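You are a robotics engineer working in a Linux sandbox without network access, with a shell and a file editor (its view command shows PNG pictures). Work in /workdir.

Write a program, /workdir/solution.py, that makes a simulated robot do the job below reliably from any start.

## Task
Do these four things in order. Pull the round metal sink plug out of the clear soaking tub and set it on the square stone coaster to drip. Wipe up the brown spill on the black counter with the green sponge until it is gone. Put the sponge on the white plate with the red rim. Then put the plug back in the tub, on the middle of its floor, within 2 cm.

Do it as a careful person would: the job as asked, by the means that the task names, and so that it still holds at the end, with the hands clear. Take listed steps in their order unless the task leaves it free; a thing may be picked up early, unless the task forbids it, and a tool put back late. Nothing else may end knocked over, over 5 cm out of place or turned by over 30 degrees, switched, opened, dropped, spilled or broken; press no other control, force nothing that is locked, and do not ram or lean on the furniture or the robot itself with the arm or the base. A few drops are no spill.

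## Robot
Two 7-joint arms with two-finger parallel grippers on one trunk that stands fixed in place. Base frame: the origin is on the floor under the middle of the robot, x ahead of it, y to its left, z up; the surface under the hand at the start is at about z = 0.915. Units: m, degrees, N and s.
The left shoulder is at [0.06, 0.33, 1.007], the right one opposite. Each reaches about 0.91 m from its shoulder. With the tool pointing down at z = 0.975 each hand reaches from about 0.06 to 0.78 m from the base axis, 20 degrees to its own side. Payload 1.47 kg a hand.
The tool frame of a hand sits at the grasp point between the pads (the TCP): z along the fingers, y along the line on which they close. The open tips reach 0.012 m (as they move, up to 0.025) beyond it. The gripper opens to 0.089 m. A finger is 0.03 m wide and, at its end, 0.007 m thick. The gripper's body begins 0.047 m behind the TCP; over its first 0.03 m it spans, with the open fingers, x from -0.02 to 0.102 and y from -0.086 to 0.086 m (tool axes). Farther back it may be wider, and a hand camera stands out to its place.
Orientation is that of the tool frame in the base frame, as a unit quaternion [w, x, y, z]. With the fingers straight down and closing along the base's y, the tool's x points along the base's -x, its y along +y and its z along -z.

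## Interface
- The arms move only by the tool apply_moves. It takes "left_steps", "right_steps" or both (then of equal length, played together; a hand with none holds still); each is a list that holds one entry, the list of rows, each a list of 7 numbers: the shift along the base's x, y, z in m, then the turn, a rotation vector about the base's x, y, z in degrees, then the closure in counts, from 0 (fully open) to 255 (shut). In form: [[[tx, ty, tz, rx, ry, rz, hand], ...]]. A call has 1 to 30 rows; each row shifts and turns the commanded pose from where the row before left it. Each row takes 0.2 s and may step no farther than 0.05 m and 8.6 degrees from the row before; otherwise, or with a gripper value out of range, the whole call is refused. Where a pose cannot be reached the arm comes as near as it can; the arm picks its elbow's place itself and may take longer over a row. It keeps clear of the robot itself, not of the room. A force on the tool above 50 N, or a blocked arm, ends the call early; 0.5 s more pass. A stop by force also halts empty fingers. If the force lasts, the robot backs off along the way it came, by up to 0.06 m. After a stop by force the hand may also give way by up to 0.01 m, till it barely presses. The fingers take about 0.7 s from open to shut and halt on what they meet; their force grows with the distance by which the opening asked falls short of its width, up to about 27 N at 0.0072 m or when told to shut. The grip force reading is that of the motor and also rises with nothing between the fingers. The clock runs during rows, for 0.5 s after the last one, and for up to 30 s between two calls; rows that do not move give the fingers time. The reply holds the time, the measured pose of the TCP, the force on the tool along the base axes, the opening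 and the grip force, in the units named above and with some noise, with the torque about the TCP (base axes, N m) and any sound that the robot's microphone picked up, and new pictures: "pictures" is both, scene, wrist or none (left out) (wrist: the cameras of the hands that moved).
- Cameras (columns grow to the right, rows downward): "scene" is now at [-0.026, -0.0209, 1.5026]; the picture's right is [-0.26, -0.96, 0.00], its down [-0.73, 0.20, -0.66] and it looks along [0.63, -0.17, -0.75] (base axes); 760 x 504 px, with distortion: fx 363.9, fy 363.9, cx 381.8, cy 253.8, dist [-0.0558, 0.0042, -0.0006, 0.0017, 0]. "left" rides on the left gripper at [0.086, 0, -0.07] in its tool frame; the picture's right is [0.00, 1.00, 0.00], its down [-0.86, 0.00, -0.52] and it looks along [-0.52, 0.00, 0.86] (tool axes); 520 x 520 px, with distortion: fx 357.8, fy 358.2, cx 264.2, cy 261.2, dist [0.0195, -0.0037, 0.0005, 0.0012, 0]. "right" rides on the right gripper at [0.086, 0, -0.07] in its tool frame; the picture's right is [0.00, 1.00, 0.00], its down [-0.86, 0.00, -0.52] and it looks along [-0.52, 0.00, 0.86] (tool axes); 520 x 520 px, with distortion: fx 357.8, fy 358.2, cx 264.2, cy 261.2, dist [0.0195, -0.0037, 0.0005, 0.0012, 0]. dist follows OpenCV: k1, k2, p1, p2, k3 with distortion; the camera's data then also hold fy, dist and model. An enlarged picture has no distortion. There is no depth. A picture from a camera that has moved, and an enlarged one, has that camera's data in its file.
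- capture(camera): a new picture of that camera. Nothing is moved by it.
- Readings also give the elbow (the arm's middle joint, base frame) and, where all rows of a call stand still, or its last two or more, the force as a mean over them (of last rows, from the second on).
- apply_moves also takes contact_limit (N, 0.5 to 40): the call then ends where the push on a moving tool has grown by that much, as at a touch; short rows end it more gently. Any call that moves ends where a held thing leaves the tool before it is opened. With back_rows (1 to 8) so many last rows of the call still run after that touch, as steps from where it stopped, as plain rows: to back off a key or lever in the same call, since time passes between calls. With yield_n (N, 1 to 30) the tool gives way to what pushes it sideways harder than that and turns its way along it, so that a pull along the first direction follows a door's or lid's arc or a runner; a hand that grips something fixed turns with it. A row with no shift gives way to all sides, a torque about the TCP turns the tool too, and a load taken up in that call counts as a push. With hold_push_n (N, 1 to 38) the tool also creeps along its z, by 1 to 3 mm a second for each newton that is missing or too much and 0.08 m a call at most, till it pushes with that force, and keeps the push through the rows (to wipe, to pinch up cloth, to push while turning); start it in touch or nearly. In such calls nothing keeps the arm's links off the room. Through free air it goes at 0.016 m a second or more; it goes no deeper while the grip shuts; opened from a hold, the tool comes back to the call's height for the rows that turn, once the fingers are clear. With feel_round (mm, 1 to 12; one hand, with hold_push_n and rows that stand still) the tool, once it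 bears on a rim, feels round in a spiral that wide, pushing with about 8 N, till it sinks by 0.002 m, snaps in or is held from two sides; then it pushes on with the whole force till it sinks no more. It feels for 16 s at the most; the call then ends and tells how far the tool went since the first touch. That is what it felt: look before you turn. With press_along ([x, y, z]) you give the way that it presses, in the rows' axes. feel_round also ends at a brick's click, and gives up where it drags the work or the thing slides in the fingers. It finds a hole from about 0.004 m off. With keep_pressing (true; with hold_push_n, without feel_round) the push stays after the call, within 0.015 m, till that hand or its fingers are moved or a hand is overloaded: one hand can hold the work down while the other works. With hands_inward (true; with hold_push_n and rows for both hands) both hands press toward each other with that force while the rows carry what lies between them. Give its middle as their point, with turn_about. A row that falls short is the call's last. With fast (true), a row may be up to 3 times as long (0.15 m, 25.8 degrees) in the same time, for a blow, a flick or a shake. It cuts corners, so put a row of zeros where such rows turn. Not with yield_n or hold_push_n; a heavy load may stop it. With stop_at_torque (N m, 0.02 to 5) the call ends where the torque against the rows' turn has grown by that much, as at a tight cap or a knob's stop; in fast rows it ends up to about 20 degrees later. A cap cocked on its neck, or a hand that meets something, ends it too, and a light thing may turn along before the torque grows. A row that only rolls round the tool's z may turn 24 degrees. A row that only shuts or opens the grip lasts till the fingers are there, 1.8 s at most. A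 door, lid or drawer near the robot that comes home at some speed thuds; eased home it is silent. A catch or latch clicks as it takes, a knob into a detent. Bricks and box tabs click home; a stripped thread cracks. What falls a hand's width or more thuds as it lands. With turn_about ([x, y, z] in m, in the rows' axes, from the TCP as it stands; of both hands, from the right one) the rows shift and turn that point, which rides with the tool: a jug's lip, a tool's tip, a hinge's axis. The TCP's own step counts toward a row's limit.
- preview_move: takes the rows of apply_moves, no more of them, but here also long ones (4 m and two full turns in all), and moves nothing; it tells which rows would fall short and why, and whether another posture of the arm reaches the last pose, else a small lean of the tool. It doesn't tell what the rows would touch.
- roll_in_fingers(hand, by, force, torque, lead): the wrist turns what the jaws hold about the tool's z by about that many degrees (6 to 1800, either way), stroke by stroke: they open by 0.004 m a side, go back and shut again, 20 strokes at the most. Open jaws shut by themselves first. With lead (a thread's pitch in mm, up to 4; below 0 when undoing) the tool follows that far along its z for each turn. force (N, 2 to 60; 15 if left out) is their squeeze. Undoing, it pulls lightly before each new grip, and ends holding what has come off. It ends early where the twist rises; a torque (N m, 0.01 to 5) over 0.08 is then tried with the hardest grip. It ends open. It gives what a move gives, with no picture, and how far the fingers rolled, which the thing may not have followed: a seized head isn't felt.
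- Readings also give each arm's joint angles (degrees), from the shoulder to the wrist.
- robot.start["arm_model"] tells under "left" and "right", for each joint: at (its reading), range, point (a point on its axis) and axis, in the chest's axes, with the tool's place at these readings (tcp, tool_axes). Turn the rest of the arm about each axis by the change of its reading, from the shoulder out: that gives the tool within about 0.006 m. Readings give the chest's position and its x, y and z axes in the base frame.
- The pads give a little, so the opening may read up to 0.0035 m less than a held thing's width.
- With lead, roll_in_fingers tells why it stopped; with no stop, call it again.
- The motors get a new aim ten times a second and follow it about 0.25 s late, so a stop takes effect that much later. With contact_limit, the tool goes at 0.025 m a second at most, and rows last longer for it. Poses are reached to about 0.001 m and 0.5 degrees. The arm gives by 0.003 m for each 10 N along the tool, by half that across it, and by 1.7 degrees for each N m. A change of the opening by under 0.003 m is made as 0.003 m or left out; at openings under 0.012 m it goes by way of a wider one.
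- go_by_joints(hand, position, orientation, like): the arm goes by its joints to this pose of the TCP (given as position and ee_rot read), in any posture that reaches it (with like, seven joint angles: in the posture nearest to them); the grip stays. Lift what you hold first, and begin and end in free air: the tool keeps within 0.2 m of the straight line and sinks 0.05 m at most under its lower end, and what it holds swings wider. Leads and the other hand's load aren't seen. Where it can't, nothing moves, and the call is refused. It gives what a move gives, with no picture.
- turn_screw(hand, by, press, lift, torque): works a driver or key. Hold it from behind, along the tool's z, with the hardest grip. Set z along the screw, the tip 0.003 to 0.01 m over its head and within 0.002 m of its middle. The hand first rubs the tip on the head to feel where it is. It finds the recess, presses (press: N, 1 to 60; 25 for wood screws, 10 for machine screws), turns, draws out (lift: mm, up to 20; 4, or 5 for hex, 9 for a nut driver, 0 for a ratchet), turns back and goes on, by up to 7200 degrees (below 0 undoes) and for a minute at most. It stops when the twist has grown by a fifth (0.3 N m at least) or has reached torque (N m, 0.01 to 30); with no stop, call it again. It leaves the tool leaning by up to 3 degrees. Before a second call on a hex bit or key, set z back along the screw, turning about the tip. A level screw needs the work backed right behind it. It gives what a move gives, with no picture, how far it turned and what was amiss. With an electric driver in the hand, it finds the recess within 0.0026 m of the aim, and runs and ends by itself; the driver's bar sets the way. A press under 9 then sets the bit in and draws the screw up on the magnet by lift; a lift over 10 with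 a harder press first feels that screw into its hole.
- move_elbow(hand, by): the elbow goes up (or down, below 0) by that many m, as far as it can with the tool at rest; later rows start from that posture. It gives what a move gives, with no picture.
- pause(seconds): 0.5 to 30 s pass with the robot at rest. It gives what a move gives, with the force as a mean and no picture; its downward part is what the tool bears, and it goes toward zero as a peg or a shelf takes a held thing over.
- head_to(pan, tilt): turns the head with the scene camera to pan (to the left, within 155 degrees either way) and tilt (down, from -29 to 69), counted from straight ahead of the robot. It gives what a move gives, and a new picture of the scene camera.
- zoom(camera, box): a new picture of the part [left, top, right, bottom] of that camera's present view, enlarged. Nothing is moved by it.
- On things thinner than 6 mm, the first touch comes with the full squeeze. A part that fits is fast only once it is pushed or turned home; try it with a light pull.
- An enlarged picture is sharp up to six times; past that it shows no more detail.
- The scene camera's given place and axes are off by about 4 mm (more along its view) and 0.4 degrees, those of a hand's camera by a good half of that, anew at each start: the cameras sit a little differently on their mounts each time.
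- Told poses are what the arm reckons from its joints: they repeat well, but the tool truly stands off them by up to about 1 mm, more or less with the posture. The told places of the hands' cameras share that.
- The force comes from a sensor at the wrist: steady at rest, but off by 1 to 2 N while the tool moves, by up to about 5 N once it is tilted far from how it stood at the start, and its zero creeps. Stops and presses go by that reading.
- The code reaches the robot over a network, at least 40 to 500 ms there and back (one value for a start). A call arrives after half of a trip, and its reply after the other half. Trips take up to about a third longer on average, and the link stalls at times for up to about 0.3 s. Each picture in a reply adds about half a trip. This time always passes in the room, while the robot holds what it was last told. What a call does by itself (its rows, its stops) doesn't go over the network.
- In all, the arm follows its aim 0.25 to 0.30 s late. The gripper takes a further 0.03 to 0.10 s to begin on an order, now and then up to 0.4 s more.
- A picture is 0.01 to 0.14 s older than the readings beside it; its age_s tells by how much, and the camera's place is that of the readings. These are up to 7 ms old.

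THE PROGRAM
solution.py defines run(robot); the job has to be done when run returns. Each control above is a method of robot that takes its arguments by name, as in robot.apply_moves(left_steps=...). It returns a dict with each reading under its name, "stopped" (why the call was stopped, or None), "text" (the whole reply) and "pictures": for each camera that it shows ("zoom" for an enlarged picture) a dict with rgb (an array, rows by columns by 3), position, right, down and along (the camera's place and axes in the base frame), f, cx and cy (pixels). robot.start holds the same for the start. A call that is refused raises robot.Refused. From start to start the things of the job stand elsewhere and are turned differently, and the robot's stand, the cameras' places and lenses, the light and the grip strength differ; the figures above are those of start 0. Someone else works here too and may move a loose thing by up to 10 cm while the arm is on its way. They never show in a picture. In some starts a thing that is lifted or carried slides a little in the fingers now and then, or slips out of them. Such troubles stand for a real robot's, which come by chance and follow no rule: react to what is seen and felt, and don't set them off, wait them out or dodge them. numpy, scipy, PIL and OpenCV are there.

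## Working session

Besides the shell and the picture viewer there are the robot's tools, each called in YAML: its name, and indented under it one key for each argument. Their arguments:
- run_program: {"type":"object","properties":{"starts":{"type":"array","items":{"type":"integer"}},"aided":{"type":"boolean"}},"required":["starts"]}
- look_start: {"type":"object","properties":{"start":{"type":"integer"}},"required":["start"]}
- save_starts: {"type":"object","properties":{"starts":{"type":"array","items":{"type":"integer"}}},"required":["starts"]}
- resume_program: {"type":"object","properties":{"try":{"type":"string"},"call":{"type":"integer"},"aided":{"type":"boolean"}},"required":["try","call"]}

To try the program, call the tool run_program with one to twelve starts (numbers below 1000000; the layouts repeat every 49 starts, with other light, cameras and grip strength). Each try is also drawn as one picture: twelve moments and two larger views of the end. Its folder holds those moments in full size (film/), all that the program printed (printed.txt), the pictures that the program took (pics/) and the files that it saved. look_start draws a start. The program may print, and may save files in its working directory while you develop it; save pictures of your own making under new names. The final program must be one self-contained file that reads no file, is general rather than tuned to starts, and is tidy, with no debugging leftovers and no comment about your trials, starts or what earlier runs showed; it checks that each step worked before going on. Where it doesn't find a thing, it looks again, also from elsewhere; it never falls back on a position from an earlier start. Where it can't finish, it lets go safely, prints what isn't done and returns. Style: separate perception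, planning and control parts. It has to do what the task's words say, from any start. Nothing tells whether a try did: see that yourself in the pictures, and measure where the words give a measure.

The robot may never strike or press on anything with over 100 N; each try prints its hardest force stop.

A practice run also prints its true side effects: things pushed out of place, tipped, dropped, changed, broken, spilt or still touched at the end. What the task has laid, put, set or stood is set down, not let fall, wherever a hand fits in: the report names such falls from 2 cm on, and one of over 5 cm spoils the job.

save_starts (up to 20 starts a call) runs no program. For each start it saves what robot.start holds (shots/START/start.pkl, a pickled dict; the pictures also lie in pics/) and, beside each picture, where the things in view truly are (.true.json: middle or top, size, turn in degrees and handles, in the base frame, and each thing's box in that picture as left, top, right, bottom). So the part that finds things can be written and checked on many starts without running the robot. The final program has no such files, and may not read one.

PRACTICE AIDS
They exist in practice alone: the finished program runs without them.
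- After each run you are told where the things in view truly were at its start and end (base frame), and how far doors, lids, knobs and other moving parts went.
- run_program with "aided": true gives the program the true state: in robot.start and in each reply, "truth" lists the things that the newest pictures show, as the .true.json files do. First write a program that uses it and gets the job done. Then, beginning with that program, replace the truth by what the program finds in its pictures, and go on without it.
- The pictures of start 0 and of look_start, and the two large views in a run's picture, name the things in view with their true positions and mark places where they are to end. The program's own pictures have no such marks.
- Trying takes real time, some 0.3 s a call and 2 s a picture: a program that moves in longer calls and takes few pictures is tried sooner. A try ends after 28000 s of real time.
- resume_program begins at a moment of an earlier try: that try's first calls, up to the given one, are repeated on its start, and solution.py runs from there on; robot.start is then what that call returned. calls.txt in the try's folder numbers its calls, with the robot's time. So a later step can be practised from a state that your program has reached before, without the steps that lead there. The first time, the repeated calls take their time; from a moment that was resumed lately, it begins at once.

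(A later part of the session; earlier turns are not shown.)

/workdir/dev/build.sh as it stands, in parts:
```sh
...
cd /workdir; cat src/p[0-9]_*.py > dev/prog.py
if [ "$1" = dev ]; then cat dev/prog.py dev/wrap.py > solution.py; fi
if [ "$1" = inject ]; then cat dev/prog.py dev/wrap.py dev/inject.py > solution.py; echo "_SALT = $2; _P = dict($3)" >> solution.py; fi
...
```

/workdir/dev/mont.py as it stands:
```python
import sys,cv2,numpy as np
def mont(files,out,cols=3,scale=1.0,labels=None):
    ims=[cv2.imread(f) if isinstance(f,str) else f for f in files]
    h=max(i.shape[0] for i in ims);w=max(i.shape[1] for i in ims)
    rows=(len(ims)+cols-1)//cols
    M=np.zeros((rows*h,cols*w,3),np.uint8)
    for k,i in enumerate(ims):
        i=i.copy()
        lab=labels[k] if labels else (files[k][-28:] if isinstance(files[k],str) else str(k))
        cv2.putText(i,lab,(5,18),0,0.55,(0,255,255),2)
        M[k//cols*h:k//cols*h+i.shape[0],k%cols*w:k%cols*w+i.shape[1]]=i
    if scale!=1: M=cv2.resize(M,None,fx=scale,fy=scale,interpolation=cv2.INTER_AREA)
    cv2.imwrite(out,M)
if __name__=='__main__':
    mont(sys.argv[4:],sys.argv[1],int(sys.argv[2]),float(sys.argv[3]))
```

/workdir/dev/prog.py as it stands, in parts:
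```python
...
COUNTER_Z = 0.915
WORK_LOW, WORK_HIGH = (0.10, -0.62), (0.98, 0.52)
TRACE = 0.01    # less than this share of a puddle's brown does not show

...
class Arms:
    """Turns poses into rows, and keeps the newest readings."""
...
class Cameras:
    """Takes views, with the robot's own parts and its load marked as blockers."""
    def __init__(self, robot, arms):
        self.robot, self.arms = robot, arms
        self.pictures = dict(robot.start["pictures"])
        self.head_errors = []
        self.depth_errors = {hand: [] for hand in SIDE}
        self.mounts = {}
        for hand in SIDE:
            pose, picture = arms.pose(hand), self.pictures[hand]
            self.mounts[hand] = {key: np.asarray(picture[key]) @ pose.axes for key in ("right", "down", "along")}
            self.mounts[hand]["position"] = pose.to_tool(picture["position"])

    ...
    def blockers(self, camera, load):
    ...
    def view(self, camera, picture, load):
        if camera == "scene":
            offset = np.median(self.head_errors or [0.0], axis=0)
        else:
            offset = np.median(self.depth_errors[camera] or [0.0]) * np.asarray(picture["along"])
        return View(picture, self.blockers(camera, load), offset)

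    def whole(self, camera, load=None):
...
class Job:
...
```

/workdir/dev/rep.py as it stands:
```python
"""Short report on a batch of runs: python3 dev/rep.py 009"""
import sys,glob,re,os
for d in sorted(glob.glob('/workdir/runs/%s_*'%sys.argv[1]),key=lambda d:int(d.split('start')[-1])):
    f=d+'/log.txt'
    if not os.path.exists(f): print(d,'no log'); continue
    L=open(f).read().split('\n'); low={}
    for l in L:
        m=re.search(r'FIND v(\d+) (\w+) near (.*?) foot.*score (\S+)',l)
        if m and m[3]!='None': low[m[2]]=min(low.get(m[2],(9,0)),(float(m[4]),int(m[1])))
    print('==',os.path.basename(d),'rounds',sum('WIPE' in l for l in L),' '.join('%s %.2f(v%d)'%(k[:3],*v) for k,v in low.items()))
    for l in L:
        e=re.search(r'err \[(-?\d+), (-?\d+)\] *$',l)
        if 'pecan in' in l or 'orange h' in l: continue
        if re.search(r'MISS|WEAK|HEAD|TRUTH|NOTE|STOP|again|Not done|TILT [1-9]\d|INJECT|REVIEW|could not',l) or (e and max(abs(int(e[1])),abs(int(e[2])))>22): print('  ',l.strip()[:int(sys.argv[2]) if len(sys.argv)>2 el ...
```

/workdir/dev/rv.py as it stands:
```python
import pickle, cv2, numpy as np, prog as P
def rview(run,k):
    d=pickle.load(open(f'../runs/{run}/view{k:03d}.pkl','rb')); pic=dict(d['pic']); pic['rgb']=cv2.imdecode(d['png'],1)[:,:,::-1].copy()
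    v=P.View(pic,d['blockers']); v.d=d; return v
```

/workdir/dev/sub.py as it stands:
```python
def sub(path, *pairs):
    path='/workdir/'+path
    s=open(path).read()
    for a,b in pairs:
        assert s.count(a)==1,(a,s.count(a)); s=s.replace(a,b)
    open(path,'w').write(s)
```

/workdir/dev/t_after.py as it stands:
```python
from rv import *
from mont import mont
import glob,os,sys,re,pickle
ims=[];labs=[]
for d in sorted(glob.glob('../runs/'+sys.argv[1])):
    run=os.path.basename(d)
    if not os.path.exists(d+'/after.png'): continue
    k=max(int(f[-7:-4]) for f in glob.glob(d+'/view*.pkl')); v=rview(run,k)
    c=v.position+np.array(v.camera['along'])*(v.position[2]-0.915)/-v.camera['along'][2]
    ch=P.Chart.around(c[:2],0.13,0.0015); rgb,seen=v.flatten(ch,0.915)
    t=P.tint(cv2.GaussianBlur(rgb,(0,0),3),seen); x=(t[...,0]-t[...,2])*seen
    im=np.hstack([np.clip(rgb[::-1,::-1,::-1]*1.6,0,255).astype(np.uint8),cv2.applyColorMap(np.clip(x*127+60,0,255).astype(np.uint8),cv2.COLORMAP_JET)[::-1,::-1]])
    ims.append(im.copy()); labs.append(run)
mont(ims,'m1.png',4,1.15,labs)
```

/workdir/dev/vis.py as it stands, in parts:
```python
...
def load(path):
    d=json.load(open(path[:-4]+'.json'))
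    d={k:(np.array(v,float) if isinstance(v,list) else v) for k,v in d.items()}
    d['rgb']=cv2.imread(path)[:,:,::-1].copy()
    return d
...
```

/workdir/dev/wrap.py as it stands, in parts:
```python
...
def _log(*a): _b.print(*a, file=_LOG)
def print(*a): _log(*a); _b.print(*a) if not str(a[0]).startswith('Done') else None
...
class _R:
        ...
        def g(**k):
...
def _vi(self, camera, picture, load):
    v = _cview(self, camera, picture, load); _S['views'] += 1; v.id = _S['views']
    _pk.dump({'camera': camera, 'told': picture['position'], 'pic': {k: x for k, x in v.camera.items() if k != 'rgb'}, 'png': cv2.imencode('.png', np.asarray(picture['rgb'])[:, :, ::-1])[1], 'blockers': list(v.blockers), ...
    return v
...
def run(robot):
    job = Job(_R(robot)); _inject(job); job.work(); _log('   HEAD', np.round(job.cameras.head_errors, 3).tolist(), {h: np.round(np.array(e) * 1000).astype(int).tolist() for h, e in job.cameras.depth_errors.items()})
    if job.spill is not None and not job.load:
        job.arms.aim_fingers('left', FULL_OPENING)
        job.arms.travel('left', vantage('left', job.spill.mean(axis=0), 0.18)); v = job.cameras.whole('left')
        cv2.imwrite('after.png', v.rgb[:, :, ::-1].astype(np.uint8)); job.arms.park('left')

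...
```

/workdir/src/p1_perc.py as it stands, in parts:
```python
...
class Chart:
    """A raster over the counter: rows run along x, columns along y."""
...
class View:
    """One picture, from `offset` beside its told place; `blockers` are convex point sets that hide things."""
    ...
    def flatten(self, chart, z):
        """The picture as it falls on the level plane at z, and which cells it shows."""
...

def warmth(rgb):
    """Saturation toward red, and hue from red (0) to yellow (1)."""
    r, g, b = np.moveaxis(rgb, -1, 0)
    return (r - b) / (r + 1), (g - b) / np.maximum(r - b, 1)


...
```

```bash
cd /workdir/dev; python - <<'E'
from sub import sub
sub('src/p0_head.py',('TRACE = 0.01 ','COUNTER_BLACK = np.array([44.0, 38.5, 32.5])    # red, green and blue, without a colour cast\nTRACE = 0.01 '))
sub('src/p1_perc.py',('''def warmth(rgb):
''','''def white_balance(view):
    """Gains for red, green and blue that take out a camera's cast, judged by the darker half of the counter."""
    rgb, seen = view.flatten(Chart((0.25, -0.35), (0.80, 0.45), 0.005), COUNTER_Z)
    if seen.sum() < 1000:
        return np.ones(3)
    colours = rgb[seen][np.argsort(rgb[seen].sum(axis=-1))]
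    cast = np.log(colours[len(colours) // 10:len(colours) // 2].mean(axis=0) / COUNTER_BLACK)
    return np.exp(-0.85 * np.clip(cast - cast.mean(), -0.2, 0.2))


def warmth(rgb):
'''))
sub('src/p3_ctrl.py',('''        self.head_errors = []
''','''        self.gains = {camera: white_balance(View(picture, self.blockers(camera, None)))
                      for camera, picture in self.pictures.items()}
        self.head_errors = []
'''),
('''        return View(picture, self.blockers(camera, load), offset)
''','''        balanced = {**picture, "rgb": np.minimum(picture["rgb"] * self.gains[camera], 255)}
        return View(balanced, self.blockers(camera, load), offset)
'''))
sub('dev/wrap.py',("np.asarray(picture['rgb'])[:, :, ::-1])[1]","np.round(v.rgb).astype(np.uint8)[:, :, ::-1])[1], 'gains': self.gains[camera]"),
("job = Job(_R(robot)); ","job = Job(_R(robot)); _log('   GAINS', {k: g.round(2).tolist() for k, g in job.cameras.gains.items()}); "))
E
./build.sh dev; python lint.py; cat > t_wb2.py <<'E'
from rv import *
from prog import *
import glob,pickle,os,json,re
class Rb: pass
def f(c): c=np.log(c); return np.array([c[0]-c[2],c[1]-(c[0]+c[2])/2])
R={r['run'].split('start')[1]:r for r in pickle.load(open('wb.pkl','rb'))}
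X=[];G=[]
for n in range(30):
    rb=Rb(); rb.start=pickle.load(open(f'../shots/{n}/start.pkl','rb')); c=Cameras(rb,Arms(rb))
    cnt=[View(p,c.blockers(k,None)).flatten(Chart((0.25, -0.35), (0.80, 0.45), 0.005), COUNTER_Z)[1].sum() for k,p in c.pictures.items()]
    G.append([f(c.gains[k]) for k in ('scene','left','right')]); print(n,cnt,{k:g.round(2).tolist() for k,g in c.gains.items()})
    r=R.get(str(n))
    if r: X.append([f(r['hspo']),f(r['hspo']*c.gains['scene']),f(r['hcoa']),f(r['hcoa']*c.gains['scene']),f(r['lspo']),f(r['lspo']*c.gains['left'])])
print(np.std(X,0).round(3)); print(np.mean(X,0).round(3)); print('gain mean',np.mean(G,0).round(3),'sd',np.std(G,0).round(3))
E
python t_wb2.py
```

```text
undefined {}
unused ['run']
odd attrs []
long [] 1381 lines
0 [np.int64(17163), np.int64(9786), np.int64(10147)] {'scene': [1.0, 1.02, 0.98], 'right': [1.0, 1.02, 0.98], 'left': [1.03, 1.01, 0.96]}
1 [np.int64(16325), np.int64(9413), np.int64(8488)] {'scene': [1.03, 1.0, 0.98], 'right': [1.0, 1.0, 1.0], 'left': [1.01, 0.98, 1.01]}
2 [np.int64(15816), np.int64(9179), np.int64(9896)] {'scene': [1.04, 1.01, 0.96], 'right': [1.06, 1.01, 0.94], 'left': [1.04, 1.0, 0.96]}
3 [np.int64(17469), np.int64(7717), np.int64(8749)] {'scene': [1.03, 0.99, 0.99], 'right': [1.0, 0.99, 1.01], 'left': [1.0, 0.99, 1.01]}
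4 [np.int64(14443), np.int64(9089), np.int64(8995)] {'scene': [1.05, 0.99, 0.96], 'right': [1.04, 1.0, 0.97], 'left': [1.04, 1.0, 0.97]}
5 [np.int64(16809), np.int64(8948), np.int64(11298)] {'scene': [0.97, 0.96, 1.08], 'right': [0.97, 0.98, 1.05], 'left': [0.97, 0.98, 1.04]}
6 [np.int64(16827), np.int64(9947), np.int64(10621)] {'scene': [0.96, 0.99, 1.05], 'right': [0.97, 0.99, 1.05], 'left': [0.92, 1.0, 1.08]}
7 [np.int64(16556), np.int64(8902), np.int64(11077)] {'scene': [0.98, 0.99, 1.04], 'right': [1.01, 1.0, 0.99], 'left': [1.04, 0.99, 0.97]}
8 [np.int64(17832), np.int64(3146), np.int64(7927)] {'scene': [0.99, 1.0, 1.02], 'right': [0.97, 1.0, 1.03], 'left': [0.96, 1.0, 1.04]}
9 [np.int64(17408), np.int64(9956), np.int64(10444)] {'scene': [1.03, 1.0, 0.98], 'right': [1.02, 1.0, 0.98], 'left': [1.15, 0.99, 0.88]}
10 [np.int64(17562), np.int64(1852), np.int64(10805)] {'scene': [1.03, 0.99, 0.98], 'right': [0.99, 1.0, 1.02], 'left': [1.01, 0.99, 1.0]}
11 [np.int64(16652), np.int64(9326), np.int64(9693)] {'scene': [1.0, 0.99, 1.01], 'right': [1.01, 1.0, 0.99], 'left': [1.01, 1.0, 0.99]}
12 [np.int64(14247), np.int64(8630), np.int64(9077)] {'scene': [1.02, 0.98, 1.0], 'right': [0.98, 0.99, 1.03], 'left': [0.97, 1.0, 1.03]}
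13 [np.int64(16000), np.int64(8672), np.int64(11321)] {'scene': [0.95, 1.0, 1.06], 'right': [0.99, 1.0, 1.01], 'left': [0.96, 0.99, 1.05]}
14 [np.int64(15432), np.int64(8634), np.int64(10205)] {'scene': [0.96, 0.99, 1.04], 'right': [1.02, 1.01, 0.98], 'left': [1.02, 1.0, 0.99]}
15 [np.int64(17001), np.int64(10108), np.int64(9752)] {'scene': [0.96, 0.99, 1.05], 'right': [0.93, 1.0, 1.08], 'left': [0.97, 0.99, 1.05]}
16 [np.int64(17011), np.int64(9578), np.int64(10113)] {'scene': [1.03, 1.01, 0.96], 'right': [1.1, 1.0, 0.91], 'left': [1.01, 0.99, 1.0]}
17 [np.int64(16973), np.int64(11203), np.int64(10491)] {'scene': [1.02, 1.0, 0.98], 'right': [0.94, 1.0, 1.06], 'left': [0.99, 1.0, 1.01]}
18 [np.int64(17515), np.int64(11644), np.int64(8340)] {'scene': [1.02, 0.99, 1.0], 'right': [0.96, 1.0, 1.04], 'left': [0.97, 0.99, 1.04]}
19 [np.int64(16033), np.int64(10171), np.int64(9089)] {'scene': [1.05, 1.0, 0.95], 'right': [1.05, 1.01, 0.94], 'left': [1.0, 1.0, 1.0]}
20 [np.int64(17812), np.int64(10366), np.int64(11952)] {'scene': [1.04, 1.01, 0.96], 'right': [1.03, 1.01, 0.96], 'left': [1.02, 1.01, 0.97]}
21 [np.int64(17373), np.int64(10319), np.int64(10524)] {'scene': [0.98, 0.97, 1.06], 'right': [0.91, 0.99, 1.1], 'left': [0.95, 0.98, 1.07]}
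22 [np.int64(15967), np.int64(9780), np.int64(9655)] {'scene': [0.87, 1.01, 1.14], 'right': [0.99, 1.01, 1.0], 'left': [0.97, 0.97, 1.06]}
23 [np.int64(15898), np.int64(10240), np.int64(9584)] {'scene': [1.08, 1.0, 0.93], 'right': [1.05, 0.99, 0.96], 'left': [1.04, 1.0, 0.96]}
24 [np.int64(15495), np.int64(8519), np.int64(10457)] {'scene': [1.02, 0.99, 0.98], 'right': [1.01, 0.99, 0.99], 'left': [1.09, 1.0, 0.92]}
25 [np.int64(16885), np.int64(11236), np.int64(8361)] {'scene': [1.02, 0.99, 0.98], 'right': [1.08, 0.99, 0.94], 'left': [1.05, 1.0, 0.95]}
26 [np.int64(16849), np.int64(10378), np.int64(9993)] {'scene': [1.03, 0.99, 0.99], 'right': [0.98, 1.0, 1.02], 'left': [1.0, 0.99, 1.02]}
27 [np.int64(14573), np.int64(10874), np.int64(9102)] {'scene': [1.04, 1.0, 0.96], 'right': [1.02, 1.0, 0.98], 'left': [1.03, 0.99, 0.98]}
28 [np.int64(16503), np.int64(11638), np.int64(9448)] {'scene': [0.99, 1.01, 1.01], 'right': [0.97, 1.02, 1.02], 'left': [1.02, 1.01, 0.98]}
29 [np.int64(15569), np.int64(9060), np.int64(8954)] {'scene': [0.95, 0.98, 1.07], 'right': [1.02, 1.0, 0.98], 'left': [0.99, 0.98, 1.02]}
[[0.069 0.025]
 [0.031 0.013]
 [0.075 0.022]
 [0.043 0.009]
 [0.076 0.027]
 [0.027 0.027]]
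[[0.102 0.352]
 [0.096 0.341]
 [0.501 0.033]
 [0.495 0.022]
 [0.113 0.448]
 [0.103 0.439]]
gain mean [[-0.001 -0.009]
 [ 0.007 -0.009]
 [ 0.002 -0.   ]] sd [[0.086 0.019]
 [0.087 0.013]
 [0.083 0.012]]
```

run_program:
  starts: [115,22,9,153,160,167,172,158,149,157,166,170]
  aided: true

```text
start 115: the program ran to its end; ended at 221 s after 91 calls; force stops 0; side effects: none; picture: runs/014_start115/film.png
truly, at the start (base frame, m): plug middle [0.55, 0.056, 0.932], turned -90.0 degrees; travertine coaster middle [0.379, 0.018, 0.919], turned -6.0 degrees; green sponge middle [0.73, 0.23, 0.93]; side plate middle [0.293, -0.285, 0.925], turned -86.0 degrees; soak tub top [0.55, 0.056, 0.919], turned -90.0 degrees; soaking tub middle [0.55, 0.056, 0.945], turned -90.0 degrees; nut dish middle [0.59, -0.174, 0.938], turned -90.0 degrees
truly, at the end (base frame, m): plug middle [0.549, 0.057, 0.932], turned -96.0 degrees; travertine coaster middle [0.379, 0.018, 0.919], turned -6.0 degrees; green sponge middle [0.295, -0.287, 0.936]; side plate middle [0.293, -0.285, 0.925], turned -86.0 degrees; soak tub top [0.55, 0.057, 0.919], turned -90.0 degrees
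truly, parts that move: citrus press lever turns from 0 (shut) to 92 (open) degrees: 0 at the start, 0 to 0 on the way, 0 at the end
Trying again: the fingers met something above the plug.

start 22: the program ran to its end; ended at 225 s after 95 calls; force stops 0; side effects: none; picture: runs/014_start22/film.png
truly, at the start (base frame, m): plug middle [0.584, 0.02, 0.932], turned -90.0 degrees; travertine coaster middle [0.432, 0.103, 0.919], turned -29.0 degrees; green sponge middle [0.83, 0.23, 0.93]; side plate middle [0.426, -0.233, 0.925], turned 23.0 degrees; soak tub top [0.584, 0.02, 0.919], turned -90.0 degrees; soaking tub middle [0.584, 0.02, 0.945], turned -90.0 degrees; nut dish middle [0.624, -0.21, 0.938], turned -90.0 degrees
truly, at the end (base frame, m): plug middle [0.581, 0.017, 0.932], turned -92.0 degrees; travertine coaster middle [0.432, 0.103, 0.919], turned -29.0 degrees; green sponge middle [0.424, -0.234, 0.936]; side plate middle [0.426, -0.233, 0.925], turned 23.0 degrees

start 9: the program ran to its end; ended at 247 s after 82 calls; force stops 0; side effects: none; picture: runs/014_start9/film.png
truly, at the start (base frame, m): plug middle [0.448, -0.03, 0.932], turned -90.0 degrees; travertine coaster middle [0.264, -0.187, 0.919], turned 30.0 degrees; green sponge middle [0.68, 0.18, 0.93]; side plate middle [0.294, -0.391, 0.925], turned -12.0 degrees; soak tub top [0.448, -0.03, 0.919], turned -90.0 degrees; soaking tub middle [0.448, -0.03, 0.945], turned -90.0 degrees; nut dish middle [0.488, -0.26, 0.938], turned -90.0 degrees
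truly, at the end (base frame, m): plug middle [0.447, -0.032, 0.932], turned -90.0 degrees; travertine coaster middle [0.264, -0.187, 0.919], turned 30.0 degrees; green sponge middle [0.293, -0.393, 0.936]; side plate middle [0.294, -0.391, 0.925], turned -12.0 degrees; soak tub top [0.448, -0.03, 0.919], turned -90.0 degrees
truly, parts that move: citrus press lever turns from 0 (shut) to 92 (open) degrees: 0 at the start, 0 to 0 on the way, 0 at the end

start 153: the program ran to its end; ended at 204 s after 82 calls; force stops 0; side effects: none; picture: runs/014_start153/film.png
truly, at the start (base frame, m): plug middle [0.558, -0.03, 0.932], turned -90.0 degrees; travertine coaster middle [0.384, -0.051, 0.919], turned 155.0 degrees; green sponge middle [0.68, 0.18, 0.93]; side plate middle [0.365, -0.311, 0.925], turned 170.0 degrees; soak tub top [0.558, -0.03, 0.919], turned -90.0 degrees; soaking tub middle [0.558, -0.03, 0.945], turned -90.0 degrees; nut dish middle [0.598, -0.26, 0.938], turned -90.0 degrees; pecan in its shell middle [0.545, -0.435, 0.931], turned -90.0 degrees; pecan in its shell middle [0.545, -0.467, 0.931], turned -83.0 degrees
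truly, at the end (base frame, m): plug middle [0.556, -0.03, 0.932], turned -84.0 degrees; travertine coaster middle [0.384, -0.051, 0.919], turned 155.0 degrees; green sponge middle [0.365, -0.313, 0.936]; side plate middle [0.365, -0.311, 0.925], turned 170.0 degrees; soak tub top [0.558, -0.03, 0.919], turned -90.0 degrees
truly, parts that move: citrus press lever turns from 0 (shut) to 92 (open) degrees: 0 at the start, 0 to 0 on the way, 0 at the end

start 160: the program ran to its end; ended at 210 s after 82 calls; force stops 0; side effects: none; picture: runs/014_start160/film.png
truly, at the start (base frame, m): plug middle [0.516, -0.03, 0.932], turned -90.0 degrees; travertine coaster middle [0.289, -0.048, 0.919], turned 133.0 degrees; green sponge middle [0.73, 0.18, 0.93]; side plate middle [0.323, -0.278, 0.925], turned 129.0 degrees; soak tub top [0.516, -0.03, 0.919], turned -90.0 degrees; soaking tub middle [0.516, -0.03, 0.945], turned -90.0 degrees; nut dish middle [0.556, -0.26, 0.938], turned -90.0 degrees
truly, at the end (base frame, m): plug middle [0.515, -0.03, 0.932], turned -86.0 degrees; travertine coaster middle [0.289, -0.048, 0.919], turned 133.0 degrees; green sponge middle [0.326, -0.279, 0.936]; side plate middle [0.323, -0.278, 0.925], turned 129.0 degrees; soak tub top [0.516, -0.03, 0.919], turned -90.0 degrees
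truly, parts that move: citrus press lever turns from 0 (shut) to 92 (open) degrees: 0 at the start, 0 to 0 on the way, 0 at the end

start 167: the program ran to its end; ended at 224 s after 100 calls; force stops 0; side effects: none; picture: runs/014_start167/film.png
truly, at the start (base frame, m): plug middle [0.565, -0.03, 0.932], turned -90.0 degrees; travertine coaster middle [0.404, 0.086, 0.919], turned -22.0 degrees; green sponge middle [0.78, 0.18, 0.93]; side plate middle [0.386, -0.258, 0.925], turned 25.0 degrees; soak tub top [0.565, -0.03, 0.919], turned -90.0 degrees; soaking tub middle [0.565, -0.03, 0.945], turned -90.0 degrees; nut dish middle [0.605, -0.26, 0.938], turned -90.0 degrees
truly, at the end (base frame, m): plug middle [0.564, -0.033, 0.932], turned -92.0 degrees; travertine coaster middle [0.404, 0.086, 0.919], turned -22.0 degrees; green sponge middle [0.384, -0.26, 0.936]; side plate middle [0.386, -0.258, 0.925], turned 25.0 degrees; soak tub top [0.565, -0.03, 0.919], turned -90.0 degrees
truly, parts that move: citrus press lever turns from 0 (shut) to 92 (open) degrees: 0 at the start, 0 to 0 on the way, 0 at the end

start 172: the program ran to its end; ended at 246 s after 85 calls; force stops 0; side effects: none; picture: runs/014_start172/film.png
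truly, at the start (base frame, m): plug middle [0.5, -0.074, 0.932], turned -90.0 degrees; travertine coaster middle [0.232, 0.162, 0.919], turned -47.0 degrees; green sponge middle [0.68, 0.18, 0.93]; side plate middle [0.262, -0.257, 0.925], turned -95.0 degrees; soak tub top [0.5, -0.074, 0.919], turned -90.0 degrees; soaking tub middle [0.5, -0.074, 0.945], turned -90.0 degrees; nut dish middle [0.54, -0.304, 0.938], turned -90.0 degrees
truly, at the end (base frame, m): plug middle [0.499, -0.072, 0.932], turned -89.0 degrees; travertine coaster middle [0.232, 0.162, 0.919], turned -47.0 degrees; green sponge middle [0.264, -0.258, 0.936]; side plate middle [0.262, -0.257, 0.925], turned -95.0 degrees; soak tub top [0.5, -0.074, 0.919], turned -90.0 degrees
truly, parts that move: citrus press lever turns from 0 (shut) to 92 (open) degrees: 0 at the start, 0 to 0 on the way, 0 at the end

start 158: the program ran to its end; ended at 219 s after 82 calls; force stops 0; side effects: none; picture: runs/014_start158/film.png
truly, at the start (base frame, m): plug middle [0.405, -0.03, 0.932], turned -90.0 degrees; travertine coaster middle [0.22, -0.084, 0.919], turned 177.0 degrees; green sponge middle [0.68, 0.18, 0.93]; side plate middle [0.278, -0.304, 0.925], turned 4.0 degrees; soak tub top [0.405, -0.03, 0.919], turned -90.0 degrees; nut dish middle [0.445, -0.26, 0.938], turned -90.0 degrees; soaking tub middle [0.405, -0.03, 0.945], turned -90.0 degrees; pecan in its shell middle [0.545, -0.435, 0.931], turned -90.0 degrees; pecan in its shell middle [0.545, -0.467, 0.931], turned -83.0 degrees
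truly, at the end (base frame, m): plug middle [0.404, -0.031, 0.932], turned -89.0 degrees; travertine coaster middle [0.22, -0.084, 0.919], turned 177.0 degrees; green sponge middle [0.276, -0.305, 0.936]; side plate middle [0.278, -0.304, 0.925], turned 4.0 degrees; soak tub top [0.405, -0.03, 0.919], turned -90.0 degrees
truly, parts that move: citrus press lever turns from 0 (shut) to 92 (open) degrees: 0 at the start, 0 to 0 on the way, 0 at the end

start 149: the program ran to its end; ended at 245 s after 104 calls; force stops 0; side effects: none; picture: runs/014_start149/film.png
truly, at the start (base frame, m): plug middle [0.652, 0.02, 0.932], turned -90.0 degrees; travertine coaster middle [0.448, 0.091, 0.919], turned 69.0 degrees; green sponge middle [0.78, 0.23, 0.93]; side plate middle [0.477, -0.226, 0.925], turned 4.0 degrees; soak tub top [0.652, 0.02, 0.919], turned -90.0 degrees
truly, at the end (base frame, m): plug middle [0.653, 0.02, 0.932], turned -99.0 degrees; travertine coaster middle [0.448, 0.091, 0.919], turned 69.0 degrees; green sponge middle [0.477, -0.224, 0.936]; side plate middle [0.477, -0.226, 0.925], turned 4.0 degrees; soak tub top [0.652, 0.02, 0.919], turned -90.0 degrees
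truly, parts that move: citrus press lever turns from 0 (shut) to 92 (open) degrees: 0 at the start, 0 to 0 on the way, 0 at the end
Trying again: the plug is not in the fingers.

start 157: the program ran to its end; ended at 200 s after 82 calls; force stops 0; side effects: none; picture: runs/014_start157/film.png
truly, at the start (base frame, m): plug middle [0.633, 0.07, 0.932], turned -90.0 degrees; travertine coaster middle [0.331, 0.155, 0.919], turned 124.0 degrees; green sponge middle [0.68, 0.28, 0.93]; side plate middle [0.278, -0.132, 0.925], turned 120.0 degrees; soak tub top [0.633, 0.07, 0.919], turned -90.0 degrees; soaking tub middle [0.633, 0.07, 0.945], turned -90.0 degrees; nut dish middle [0.673, -0.16, 0.938], turned -90.0 degrees; pecan in its shell middle [0.545, -0.335, 0.931], turned -90.0 degrees
truly, at the end (base frame, m): plug middle [0.633, 0.069, 0.932], turned -92.0 degrees; travertine coaster middle [0.331, 0.155, 0.919], turned 124.0 degrees; green sponge middle [0.277, -0.132, 0.936]; side plate middle [0.278, -0.132, 0.925], turned 120.0 degrees
truly, parts that move: citrus press lever turns from 0 (shut) to 92 (open) degrees: 0 at the start, 0 to 0 on the way, 0 at the end; pecan cracker lever turns from 0 (shut) to 92 (open) degrees: 0 at the start, 0 to 0 on the way, 0 at the end

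start 166: the program ran to its end; ended at 241 s after 82 calls; force stops 0; side effects: none; picture: runs/014_start166/film.png
truly, at the start (base frame, m): plug middle [0.657, 0.02, 0.932], turned -90.0 degrees; travertine coaster middle [0.305, 0.09, 0.919], turned 179.0 degrees; green sponge middle [0.68, 0.23, 0.93]; side plate middle [0.373, -0.203, 0.925], turned 106.0 degrees; soak tub top [0.657, 0.02, 0.919], turned -90.0 degrees; soaking tub middle [0.657, 0.02, 0.945], turned -90.0 degrees; nut dish middle [0.697, -0.21, 0.938], turned -90.0 degrees; pecan in its shell middle [0.545, -0.385, 0.931], turned -90.0 degrees; pecan in its shell middle [0.545, -0.417, 0.931], turned -83.0 degrees
truly, at the end (base frame, m): plug middle [0.655, 0.016, 0.932], turned -92.0 degrees; travertine coaster middle [0.305, 0.09, 0.919], turned 179.0 degrees; green sponge middle [0.371, -0.206, 0.936]; side plate middle [0.373, -0.203, 0.925], turned 106.0 degrees; soak tub top [0.657, 0.02, 0.919], turned -90.0 degrees
truly, parts that move: citrus press lever turns from 0 (shut) to 92 (open) degrees: 0 at the start, 0 to 0 on the way, 0 at the end; pecan cracker lever turns from 0 (shut) to 92 (open) degrees: 0 at the start, 0 to 0 on the way, 0 at the end

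start 170: the program ran to its end; ended at 228 s after 82 calls; force stops 0; side effects: none; picture: runs/014_start170/film.png
truly, at the start (base frame, m): plug middle [0.714, 0.02, 0.932], turned -90.0 degrees; travertine coaster middle [0.371, 0.036, 0.919], turned 134.0 degrees; green sponge middle [0.73, 0.23, 0.93]; side plate middle [0.399, -0.279, 0.925], turned 94.0 degrees
truly, at the end (base frame, m): plug middle [0.714, 0.02, 0.932], turned -91.0 degrees; travertine coaster middle [0.371, 0.036, 0.919], turned 134.0 degrees; green sponge middle [0.4, -0.28, 0.936]; side plate middle [0.399, -0.279, 0.925], turned 94.0 degrees; soak tub top [0.714, 0.02, 0.919], turned -90.0 degrees
truly, parts that move: citrus press lever turns from 0 (shut) to 92 (open) degrees: 0 at the start, 0 to 0 on the way, 0 at the end; pecan cracker lever turns from 0 (shut) to 92 (open) degrees: 0 at the start, 0 to 0 on the way, 0 at the end
```

```bash
cd /workdir/dev; python rep.py 014 170 | grep -v HEAD; grep -B14 -A22 'met something' ../runs/014_start115/log.txt | cut -c1-170; echo; grep -B12 -A14 'not in the fingers' ../runs/014_start149/log.txt | cut -c1-170; python t_after.py '014_*'
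```

```text
== 014_start9 rounds 2 plu 0.45(v27) tub 0.53(v26) coa 0.88(v7) pla 0.73(v19) spo 0.95(v9)
   REVIEW v6 coaster [ 0.253 -0.188] -> [ 0.265 -0.185]
   REVIEW v6 plate [ 0.283 -0.392] -> [ 0.296 -0.389]
   FIND v27 plug near [0.445, -0.03] foot 0.919 -> [0.451, -0.034] yaw 0 score 0.45 err [4, -2] WEAK
== 014_start22 rounds 2 plu 0.58(v30) tub 0.49(v29) coa 0.56(v15) pla 0.74(v26) spo 0.92(v26)
   FIND v15 coaster near [0.433, 0.103] foot 0.915 -> [0.432, 0.102] yaw 60 score 0.56 err [0, -1] WEAK
   FIND v17 coaster near [0.433, 0.103] foot 0.915 -> [0.432, 0.102] yaw 60 score 0.56 err [0, -1] WEAK
   FIND v19 coaster near [0.433, 0.103] foot 0.915 -> [0.432, 0.102] yaw 60 score 0.56 err [0, -1] WEAK
   FIND v21 coaster near [0.433, 0.103] foot 0.915 -> [0.432, 0.102] yaw 60 score 0.56 err [0, -1] WEAK
   FIND v29 coaster near [0.433, 0.103] foot 0.915 -> [0.431, 0.102] yaw 62 score 0.67 err [-1, -1] WEAK
== 014_start115 rounds 2 plu 0.48(v30) tub 0.51(v29) coa 0.80(v15) pla 0.77(v26) spo 0.96(v23)
   Trying again: the fingers met something above the plug.
== 014_start149 rounds 2 plu 0.61(v11) tub 0.65(v32) coa 0.79(v18) pla 0.70(v29) spo 0.86(v14)
   REVIEW v6 coaster [0.459 0.092] -> [0.443 0.094]
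   #14 t39 l n6  p[0.6501, 0.0234, 1.0154] F[-0.1, 0.1, -0.1] w0.0000 ff19.0 q4 49 q7 4 el[0.28, 0.24, 1.19] STOP stopped in row 5 (left hand): the held thing left the tool;
   Trying again: the plug is not in the fingers.
== 014_start153 rounds 2 plu 0.53(v2) tub 0.51(v26) coa 0.85(v12) pla 0.71(v23) spo 0.94(v23)
== 014_start157 rounds 2 plu 0.65(v2) tub 0.63(v18) coa 0.87(v14) pla 0.77(v23) spo 0.93(v23)
== 014_start158 rounds 2 plu 0.56(v21) tub 0.63(v14) coa 0.96(v7) pla 0.78(v23) spo 0.95(v26)
== 014_start160 rounds 2 plu 0.48(v2) tub 0.54(v26) coa 0.89(v12) pla 0.81(v19) spo 0.95(v23)
== 014_start166 rounds 2 plu 0.58(v22) tub 0.56(v14) coa 0.86(v12) pla 0.77(v19) spo 0.93(v26)
== 014_start167 rounds 2 plu 0.50(v2) tub 0.54(v17) coa 0.83(v9) pla 0.81(v24) spo 0.96(v28)
== 014_start170 rounds 2 plu 0.56(v2) tub 0.59(v12) coa 0.81(v7) pla 0.76(v23) spo 0.92(v10)
== 014_start172 rounds 2 plu 0.45(v2) tub 0.55(v12) coa 0.58(v21) pla 0.77(v19) spo 0.80(v6)
   FIND v2 plug near [0.506, -0.081] foot 0.919 -> [0.507, -0.083] yaw 0 score 0.45 err [7, -9] WEAK
   FIND v21 coaster near [0.233, 0.163] foot 0.915 -> [0.233, 0.164] yaw 44 score 0.58 err [1, 2] WEAK
   FIND v27 plug near [0.497, -0.071] foot 0.919 -> [0.503, -0.073] yaw 0 score 0.47 err [4, -1] WEAK
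   SURVEY plate [0.292, -0.287] score 0.83 err [-1, -2]
   SURVEY coaster [0.38, 0.014] score 0.84 err [1, -4]
   SURVEY sponge [0.731, 0.226] score 0.73 err [1, -4]
   SURVEY tub [0.555, 0.05] score 0.54 err [5, -6]
   FIND v2 plug near [0.555, 0.05] foot 0.919 -> [0.557, 0.051] yaw 0 score 0.50 err [7, -5] 
  #4 t18 l n13  p[0.4355, 0.2345, 1.0941] F[0.4, 0.2, 0.0] w0.0889 ff0.0 q4 137 q7 3 el[-0.07, 0.38, 1.27] 
Done: finding the things.
  #6 t21 l n8  p[0.5565, 0.0511, 1.0622] F[0.1, 0.3, -0.2] w0.0396 ff0.0 q4 77 q7 1 el[0.19, 0.26, 1.27] 
   FIND v4 tub near [0.555, 0.05] foot 0.915 -> [0.549, 0.058] yaw 90 score 0.86 err [-1, 2] 
   FIND v4 plug near [0.55, 0.06] foot 0.919 -> [0.548, 0.061] yaw 0 score 0.67 err [-2, 5] 
  #8 t26 l n2  p[0.5482, 0.0613, 1.0034] F[-0.1, 0.0, 0.0] w0.0396 ff0.0 q4 90 q7 1 el[0.18, 0.27, 1.27] 
   FIND v5 plug near [0.548, 0.061] foot 0.919 -> [0.548, 0.062] yaw 0 score 0.67 err [-2, 6] 
  #10 t27 l n1  p[0.5469, 0.0615, 1.0023] F[-0.1, 0.0, -0.2] w0.0396 ff0.0 q4 92 q7 1 el[0.18, 0.27, 1.27] 
  #11 t30 l n17 {'contact_limit': 4.0} p[0.5475, 0.061, 0.9704] F[0.0, 0.1, 1.6] w0.0396 ff0.5 q4 95 q7 1 el[0.18, 0.27, 1.27] touch
Trying again: the fingers met something above the plug.
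  #12 t32 l n3  p[0.5474, 0.062, 1.0617] F[-0.1, 0.3, -0.4] w0.0396 ff0.0 q4 81 q7 1 el[0.18, 0.27, 1.27] 
   truth plug [0.55, 0.056, 0.932] -> [0.557, 0.086, 0.932] tilt 0
   FIND v6 tub near [0.549, 0.058] foot 0.915 -> [0.55, 0.061] yaw 90 score 0.89 err [0, 5] 
   FIND v6 plug near [0.549, 0.064] foot 0.919 -> [0.555, 0.092] yaw 0 score 0.75 err [-2, 6] 
  #14 t35 l n1  p[0.5551, 0.0922, 1.0636] F[0.0, -0.1, -0.4] w0.0396 ff0.0 q4 83 q7 0 el[0.17, 0.28, 1.28] 
   FIND v7 tub near [0.55, 0.061] foot 0.915 -> [0.549, 0.062] yaw 90 score 0.87 err [-1, 6] 
   FIND v7 plug near [0.554, 0.093] foot 0.919 -> [0.555, 0.09] yaw 0 score 0.75 err [-2, 4] 
  #16 t39 l n2  p[0.5538, 0.0904, 1.0024] F[0.0, 0.2, -0.1] w0.0396 ff0.0 q4 93 q7 1 el[0.17, 0.28, 1.28] 
   FIND v8 plug near [0.555, 0.09] foot 0.919 -> [0.554, 0.091] yaw 0 score 0.77 err [-3, 5] 
  #18 t40 l n1  p[0.5539, 0.0905, 1.0024] F[0.4, 0.0, -0.4] w0.0396 ff0.0 q4 93 q7 1 el[0.17, 0.28, 1.28] 
  #19 t44 l n17 {'contact_limit': 4.0} p[0.5543, 0.0907, 0.9592] F[-0.2, -0.4, 0.4] w0.0396 ff0.1 q4 99 q7 1 el[0.18, 0.28, 1.28] touch
  #20 t45 l n1  p[0.5543, 0.0906, 0.9614] F[0.0, 0.0, -0.2] w0.0396 ff0.0 q4 99 q7 1 el[0.18, 0.28, 1.28] 
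  #21 t46 l n2  p[0.5543, 0.0906, 0.9614] F[0.0, 0.1, -0.4] w0.0205 ff28.0 q4 99 q7 1 el[0.18, 0.28, 1.28] 
   FIND v9 coaster near [0.38, 0.014] foot 0.915 -> [0.374, 0.022] yaw 84 score 0.90 err [-5, 4] 
   FIND v9 plate near [0.292, -0.287] foot 0.915 -> [0.287, -0.28] yaw 0 score 0.83 err [-6, 5] 
  #23 t49 l n6  p[0.5537, 0.091, 1.0408] F[0.2, -0.1, -0.9] w0.0205 ff27.9 q4 88 q7 1 el[0.17, 0.28, 1.28] 
  #24 t52 l n13  p[0.38, 0.0126, 0.9913] F[0.2, -0.2, -0.5] w0.0205 ff28.1 q4 118 q7 -1 el[0.08, 0.31, 1.3] 
   truth plug [0.558, 0.088, 0.933] -> [0.383, 0.009, 0.963] tilt 1
   FIND v10 coaster near [0.38, 0.014] foot 0.915 -> [0.382, 0.02] yaw 84 score 0.87 err [3, 2] 
  #26 t54 l n1  p[0.3824, 0.0198, 0.9899] F[0.1, 0.2, -0.7] w0.0205 ff28.2 q4 119 q7 -2 el[0.07, 0.31, 1.3] 
  #27 t56 l n12 {'contact_limit': 3.0} p[0.3819, 0.0197, 0.966] F[0.2, 0.2, 0.5] w0.0205 ff28.7 q4 122 q7 -1 el[0.08, 0.31, 1.3] touch
  #28 t57 l n2  p[0.3819, 0.0197, 0.966] F[0.2, 0.3, 0.1] w0.0403 ff0.1 q4 122 q7 -1 el[0.08, 0.31, 1.3] 

  #6 t23 l n9  p[0.6707, 0.022, 1.0611] F[-0.2, 0.7, -0.3] w0.0400 ff0.0 q4 44 q7 4 el[0.28, 0.24, 1.19] 
   FIND v4 tub near [0.67, 0.021] foot 0.915 -> [0.65, 0.025] yaw 90 score 0.79 err [-2, 5] 
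   FIND v4 plug near [0.653, 0.025] foot 0.919 -> [0.653, 0.022] yaw 0 score 0.67 err [1, 2] 
  #8 t28 l n2  p[0.652, 0.0214, 1.0041] F[0.0, -0.2, -0.1] w0.0400 ff0.1 q4 44 q7 4 el[0.29, 0.23, 1.17] 
   FIND v5 plug near [0.653, 0.022] foot 0.919 -> [0.651, 0.023] yaw 0 score 0.68 err [-1, 3] 
  #10 t30 l n1  p[0.651, 0.0229, 1.0024] F[-0.2, -0.2, 0.2] w0.0400 ff0.1 q4 46 q7 4 el[0.28, 0.23, 1.18] 
  #11 t34 l n17 {'contact_limit': 4.0} p[0.6517, 0.0237, 0.9536] F[-0.2, -0.2, 0.2] w0.0400 ff0.1 q4 56 q7 5 el[0.28, 0.24, 1.18] 
  #12 t36 l n2  p[0.6516, 0.0235, 0.9538] F[-0.2, -0.6, 0.5] w0.0204 ff23.5 q4 56 q7 5 el[0.28, 0.24, 1.18] 
   FIND v6 coaster near [0.459, 0.092] foot 0.915 -> [0.443, 0.094] yaw 69 score 0.89 err [-5, 3] 
   REVIEW v6 coaster [0.459 0.092] -> [0.443 0.094]
   FIND v6 plate near [0.489, -0.225] foot 0.915 -> [0.474, -0.223] yaw 0 score 0.76 err [-3, 3] 
  #14 t39 l n6  p[0.6501, 0.0234, 1.0154] F[-0.1, 0.1, -0.1] w0.0000 ff19.0 q4 49 q7 4 el[0.28, 0.24, 1.19] STOP stopped in row 5 (left hand): the held thing left the too
Trying again: the plug is not in the fingers.
  #15 t40 l n2  p[0.6504, 0.0215, 1.0618] F[0.1, -0.3, 0.2] w0.0400 ff0.1 q4 46 q7 4 el[0.27, 0.24, 1.2] 
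   FIND v7 tub near [0.65, 0.025] foot 0.915 -> [0.65, 0.02] yaw 90 score 0.85 err [-2, 0] 
   FIND v7 plug near [0.65, 0.017] foot 0.919 -> [0.654, 0.026] yaw 0 score 0.75 err [0, 2] 
  #17 t45 l n2  p[0.6544, 0.0259, 1.0027] F[-0.1, 0.0, 0.4] w0.0400 ff0.1 q4 45 q7 4 el[0.29, 0.23, 1.17] 
   FIND v8 plug near [0.654, 0.026] foot 0.919 -> [0.652, 0.026] yaw 0 score 0.75 err [-2, 2] 
  #19 t47 l n1  p[0.6524, 0.026, 1.0027] F[0.0, -0.2, -0.1] w0.0400 ff0.1 q4 44 q7 4 el[0.29, 0.23, 1.17] 
  #20 t51 l n17 {'contact_limit': 4.0} p[0.6524, 0.0262, 0.9515] F[0.0, 0.2, 0.2] w0.0400 ff0.2 q4 57 q7 4 el[0.28, 0.24, 1.18] 
  #21 t53 l n2  p[0.6524, 0.0261, 0.9517] F[-0.2, 0.2, 0.6] w0.0196 ff24.0 q4 57 q7 4 el[0.28, 0.24, 1.18] 
   FIND v9 coaster near [0.443, 0.094] foot 0.915 -> [0.443, 0.094] yaw 69 score 0.88 err [-5, 3] 
   FIND v9 plate near [0.489, -0.225] foot 0.915 -> [0.474, -0.223] yaw 0 score 0.76 err [-3, 3] 
  #23 t56 l n6  p[0.6498, 0.0266, 1.0339] F[0.2, -0.3, -0.5] w0.0196 ff23.9 q4 47 q7 4 el[0.28, 0.24, 1.19] 
  #24 t59 l n14  p[0.4432, 0.0938, 0.9795] F[-0.2, 0.1, -0.3] w0.0196 ff24.0 q4 119 q7 -1 el[0.09, 0.31, 1.3] 
   truth plug [0.655, 0.025, 0.933] -> [0.446, 0.093, 0.96] tilt 0
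   FIND v10 coaster near [0.443, 0.094] foot 0.915 -> [0.451, 0.092] yaw 69 score 0.80 err [3, 1] 
```

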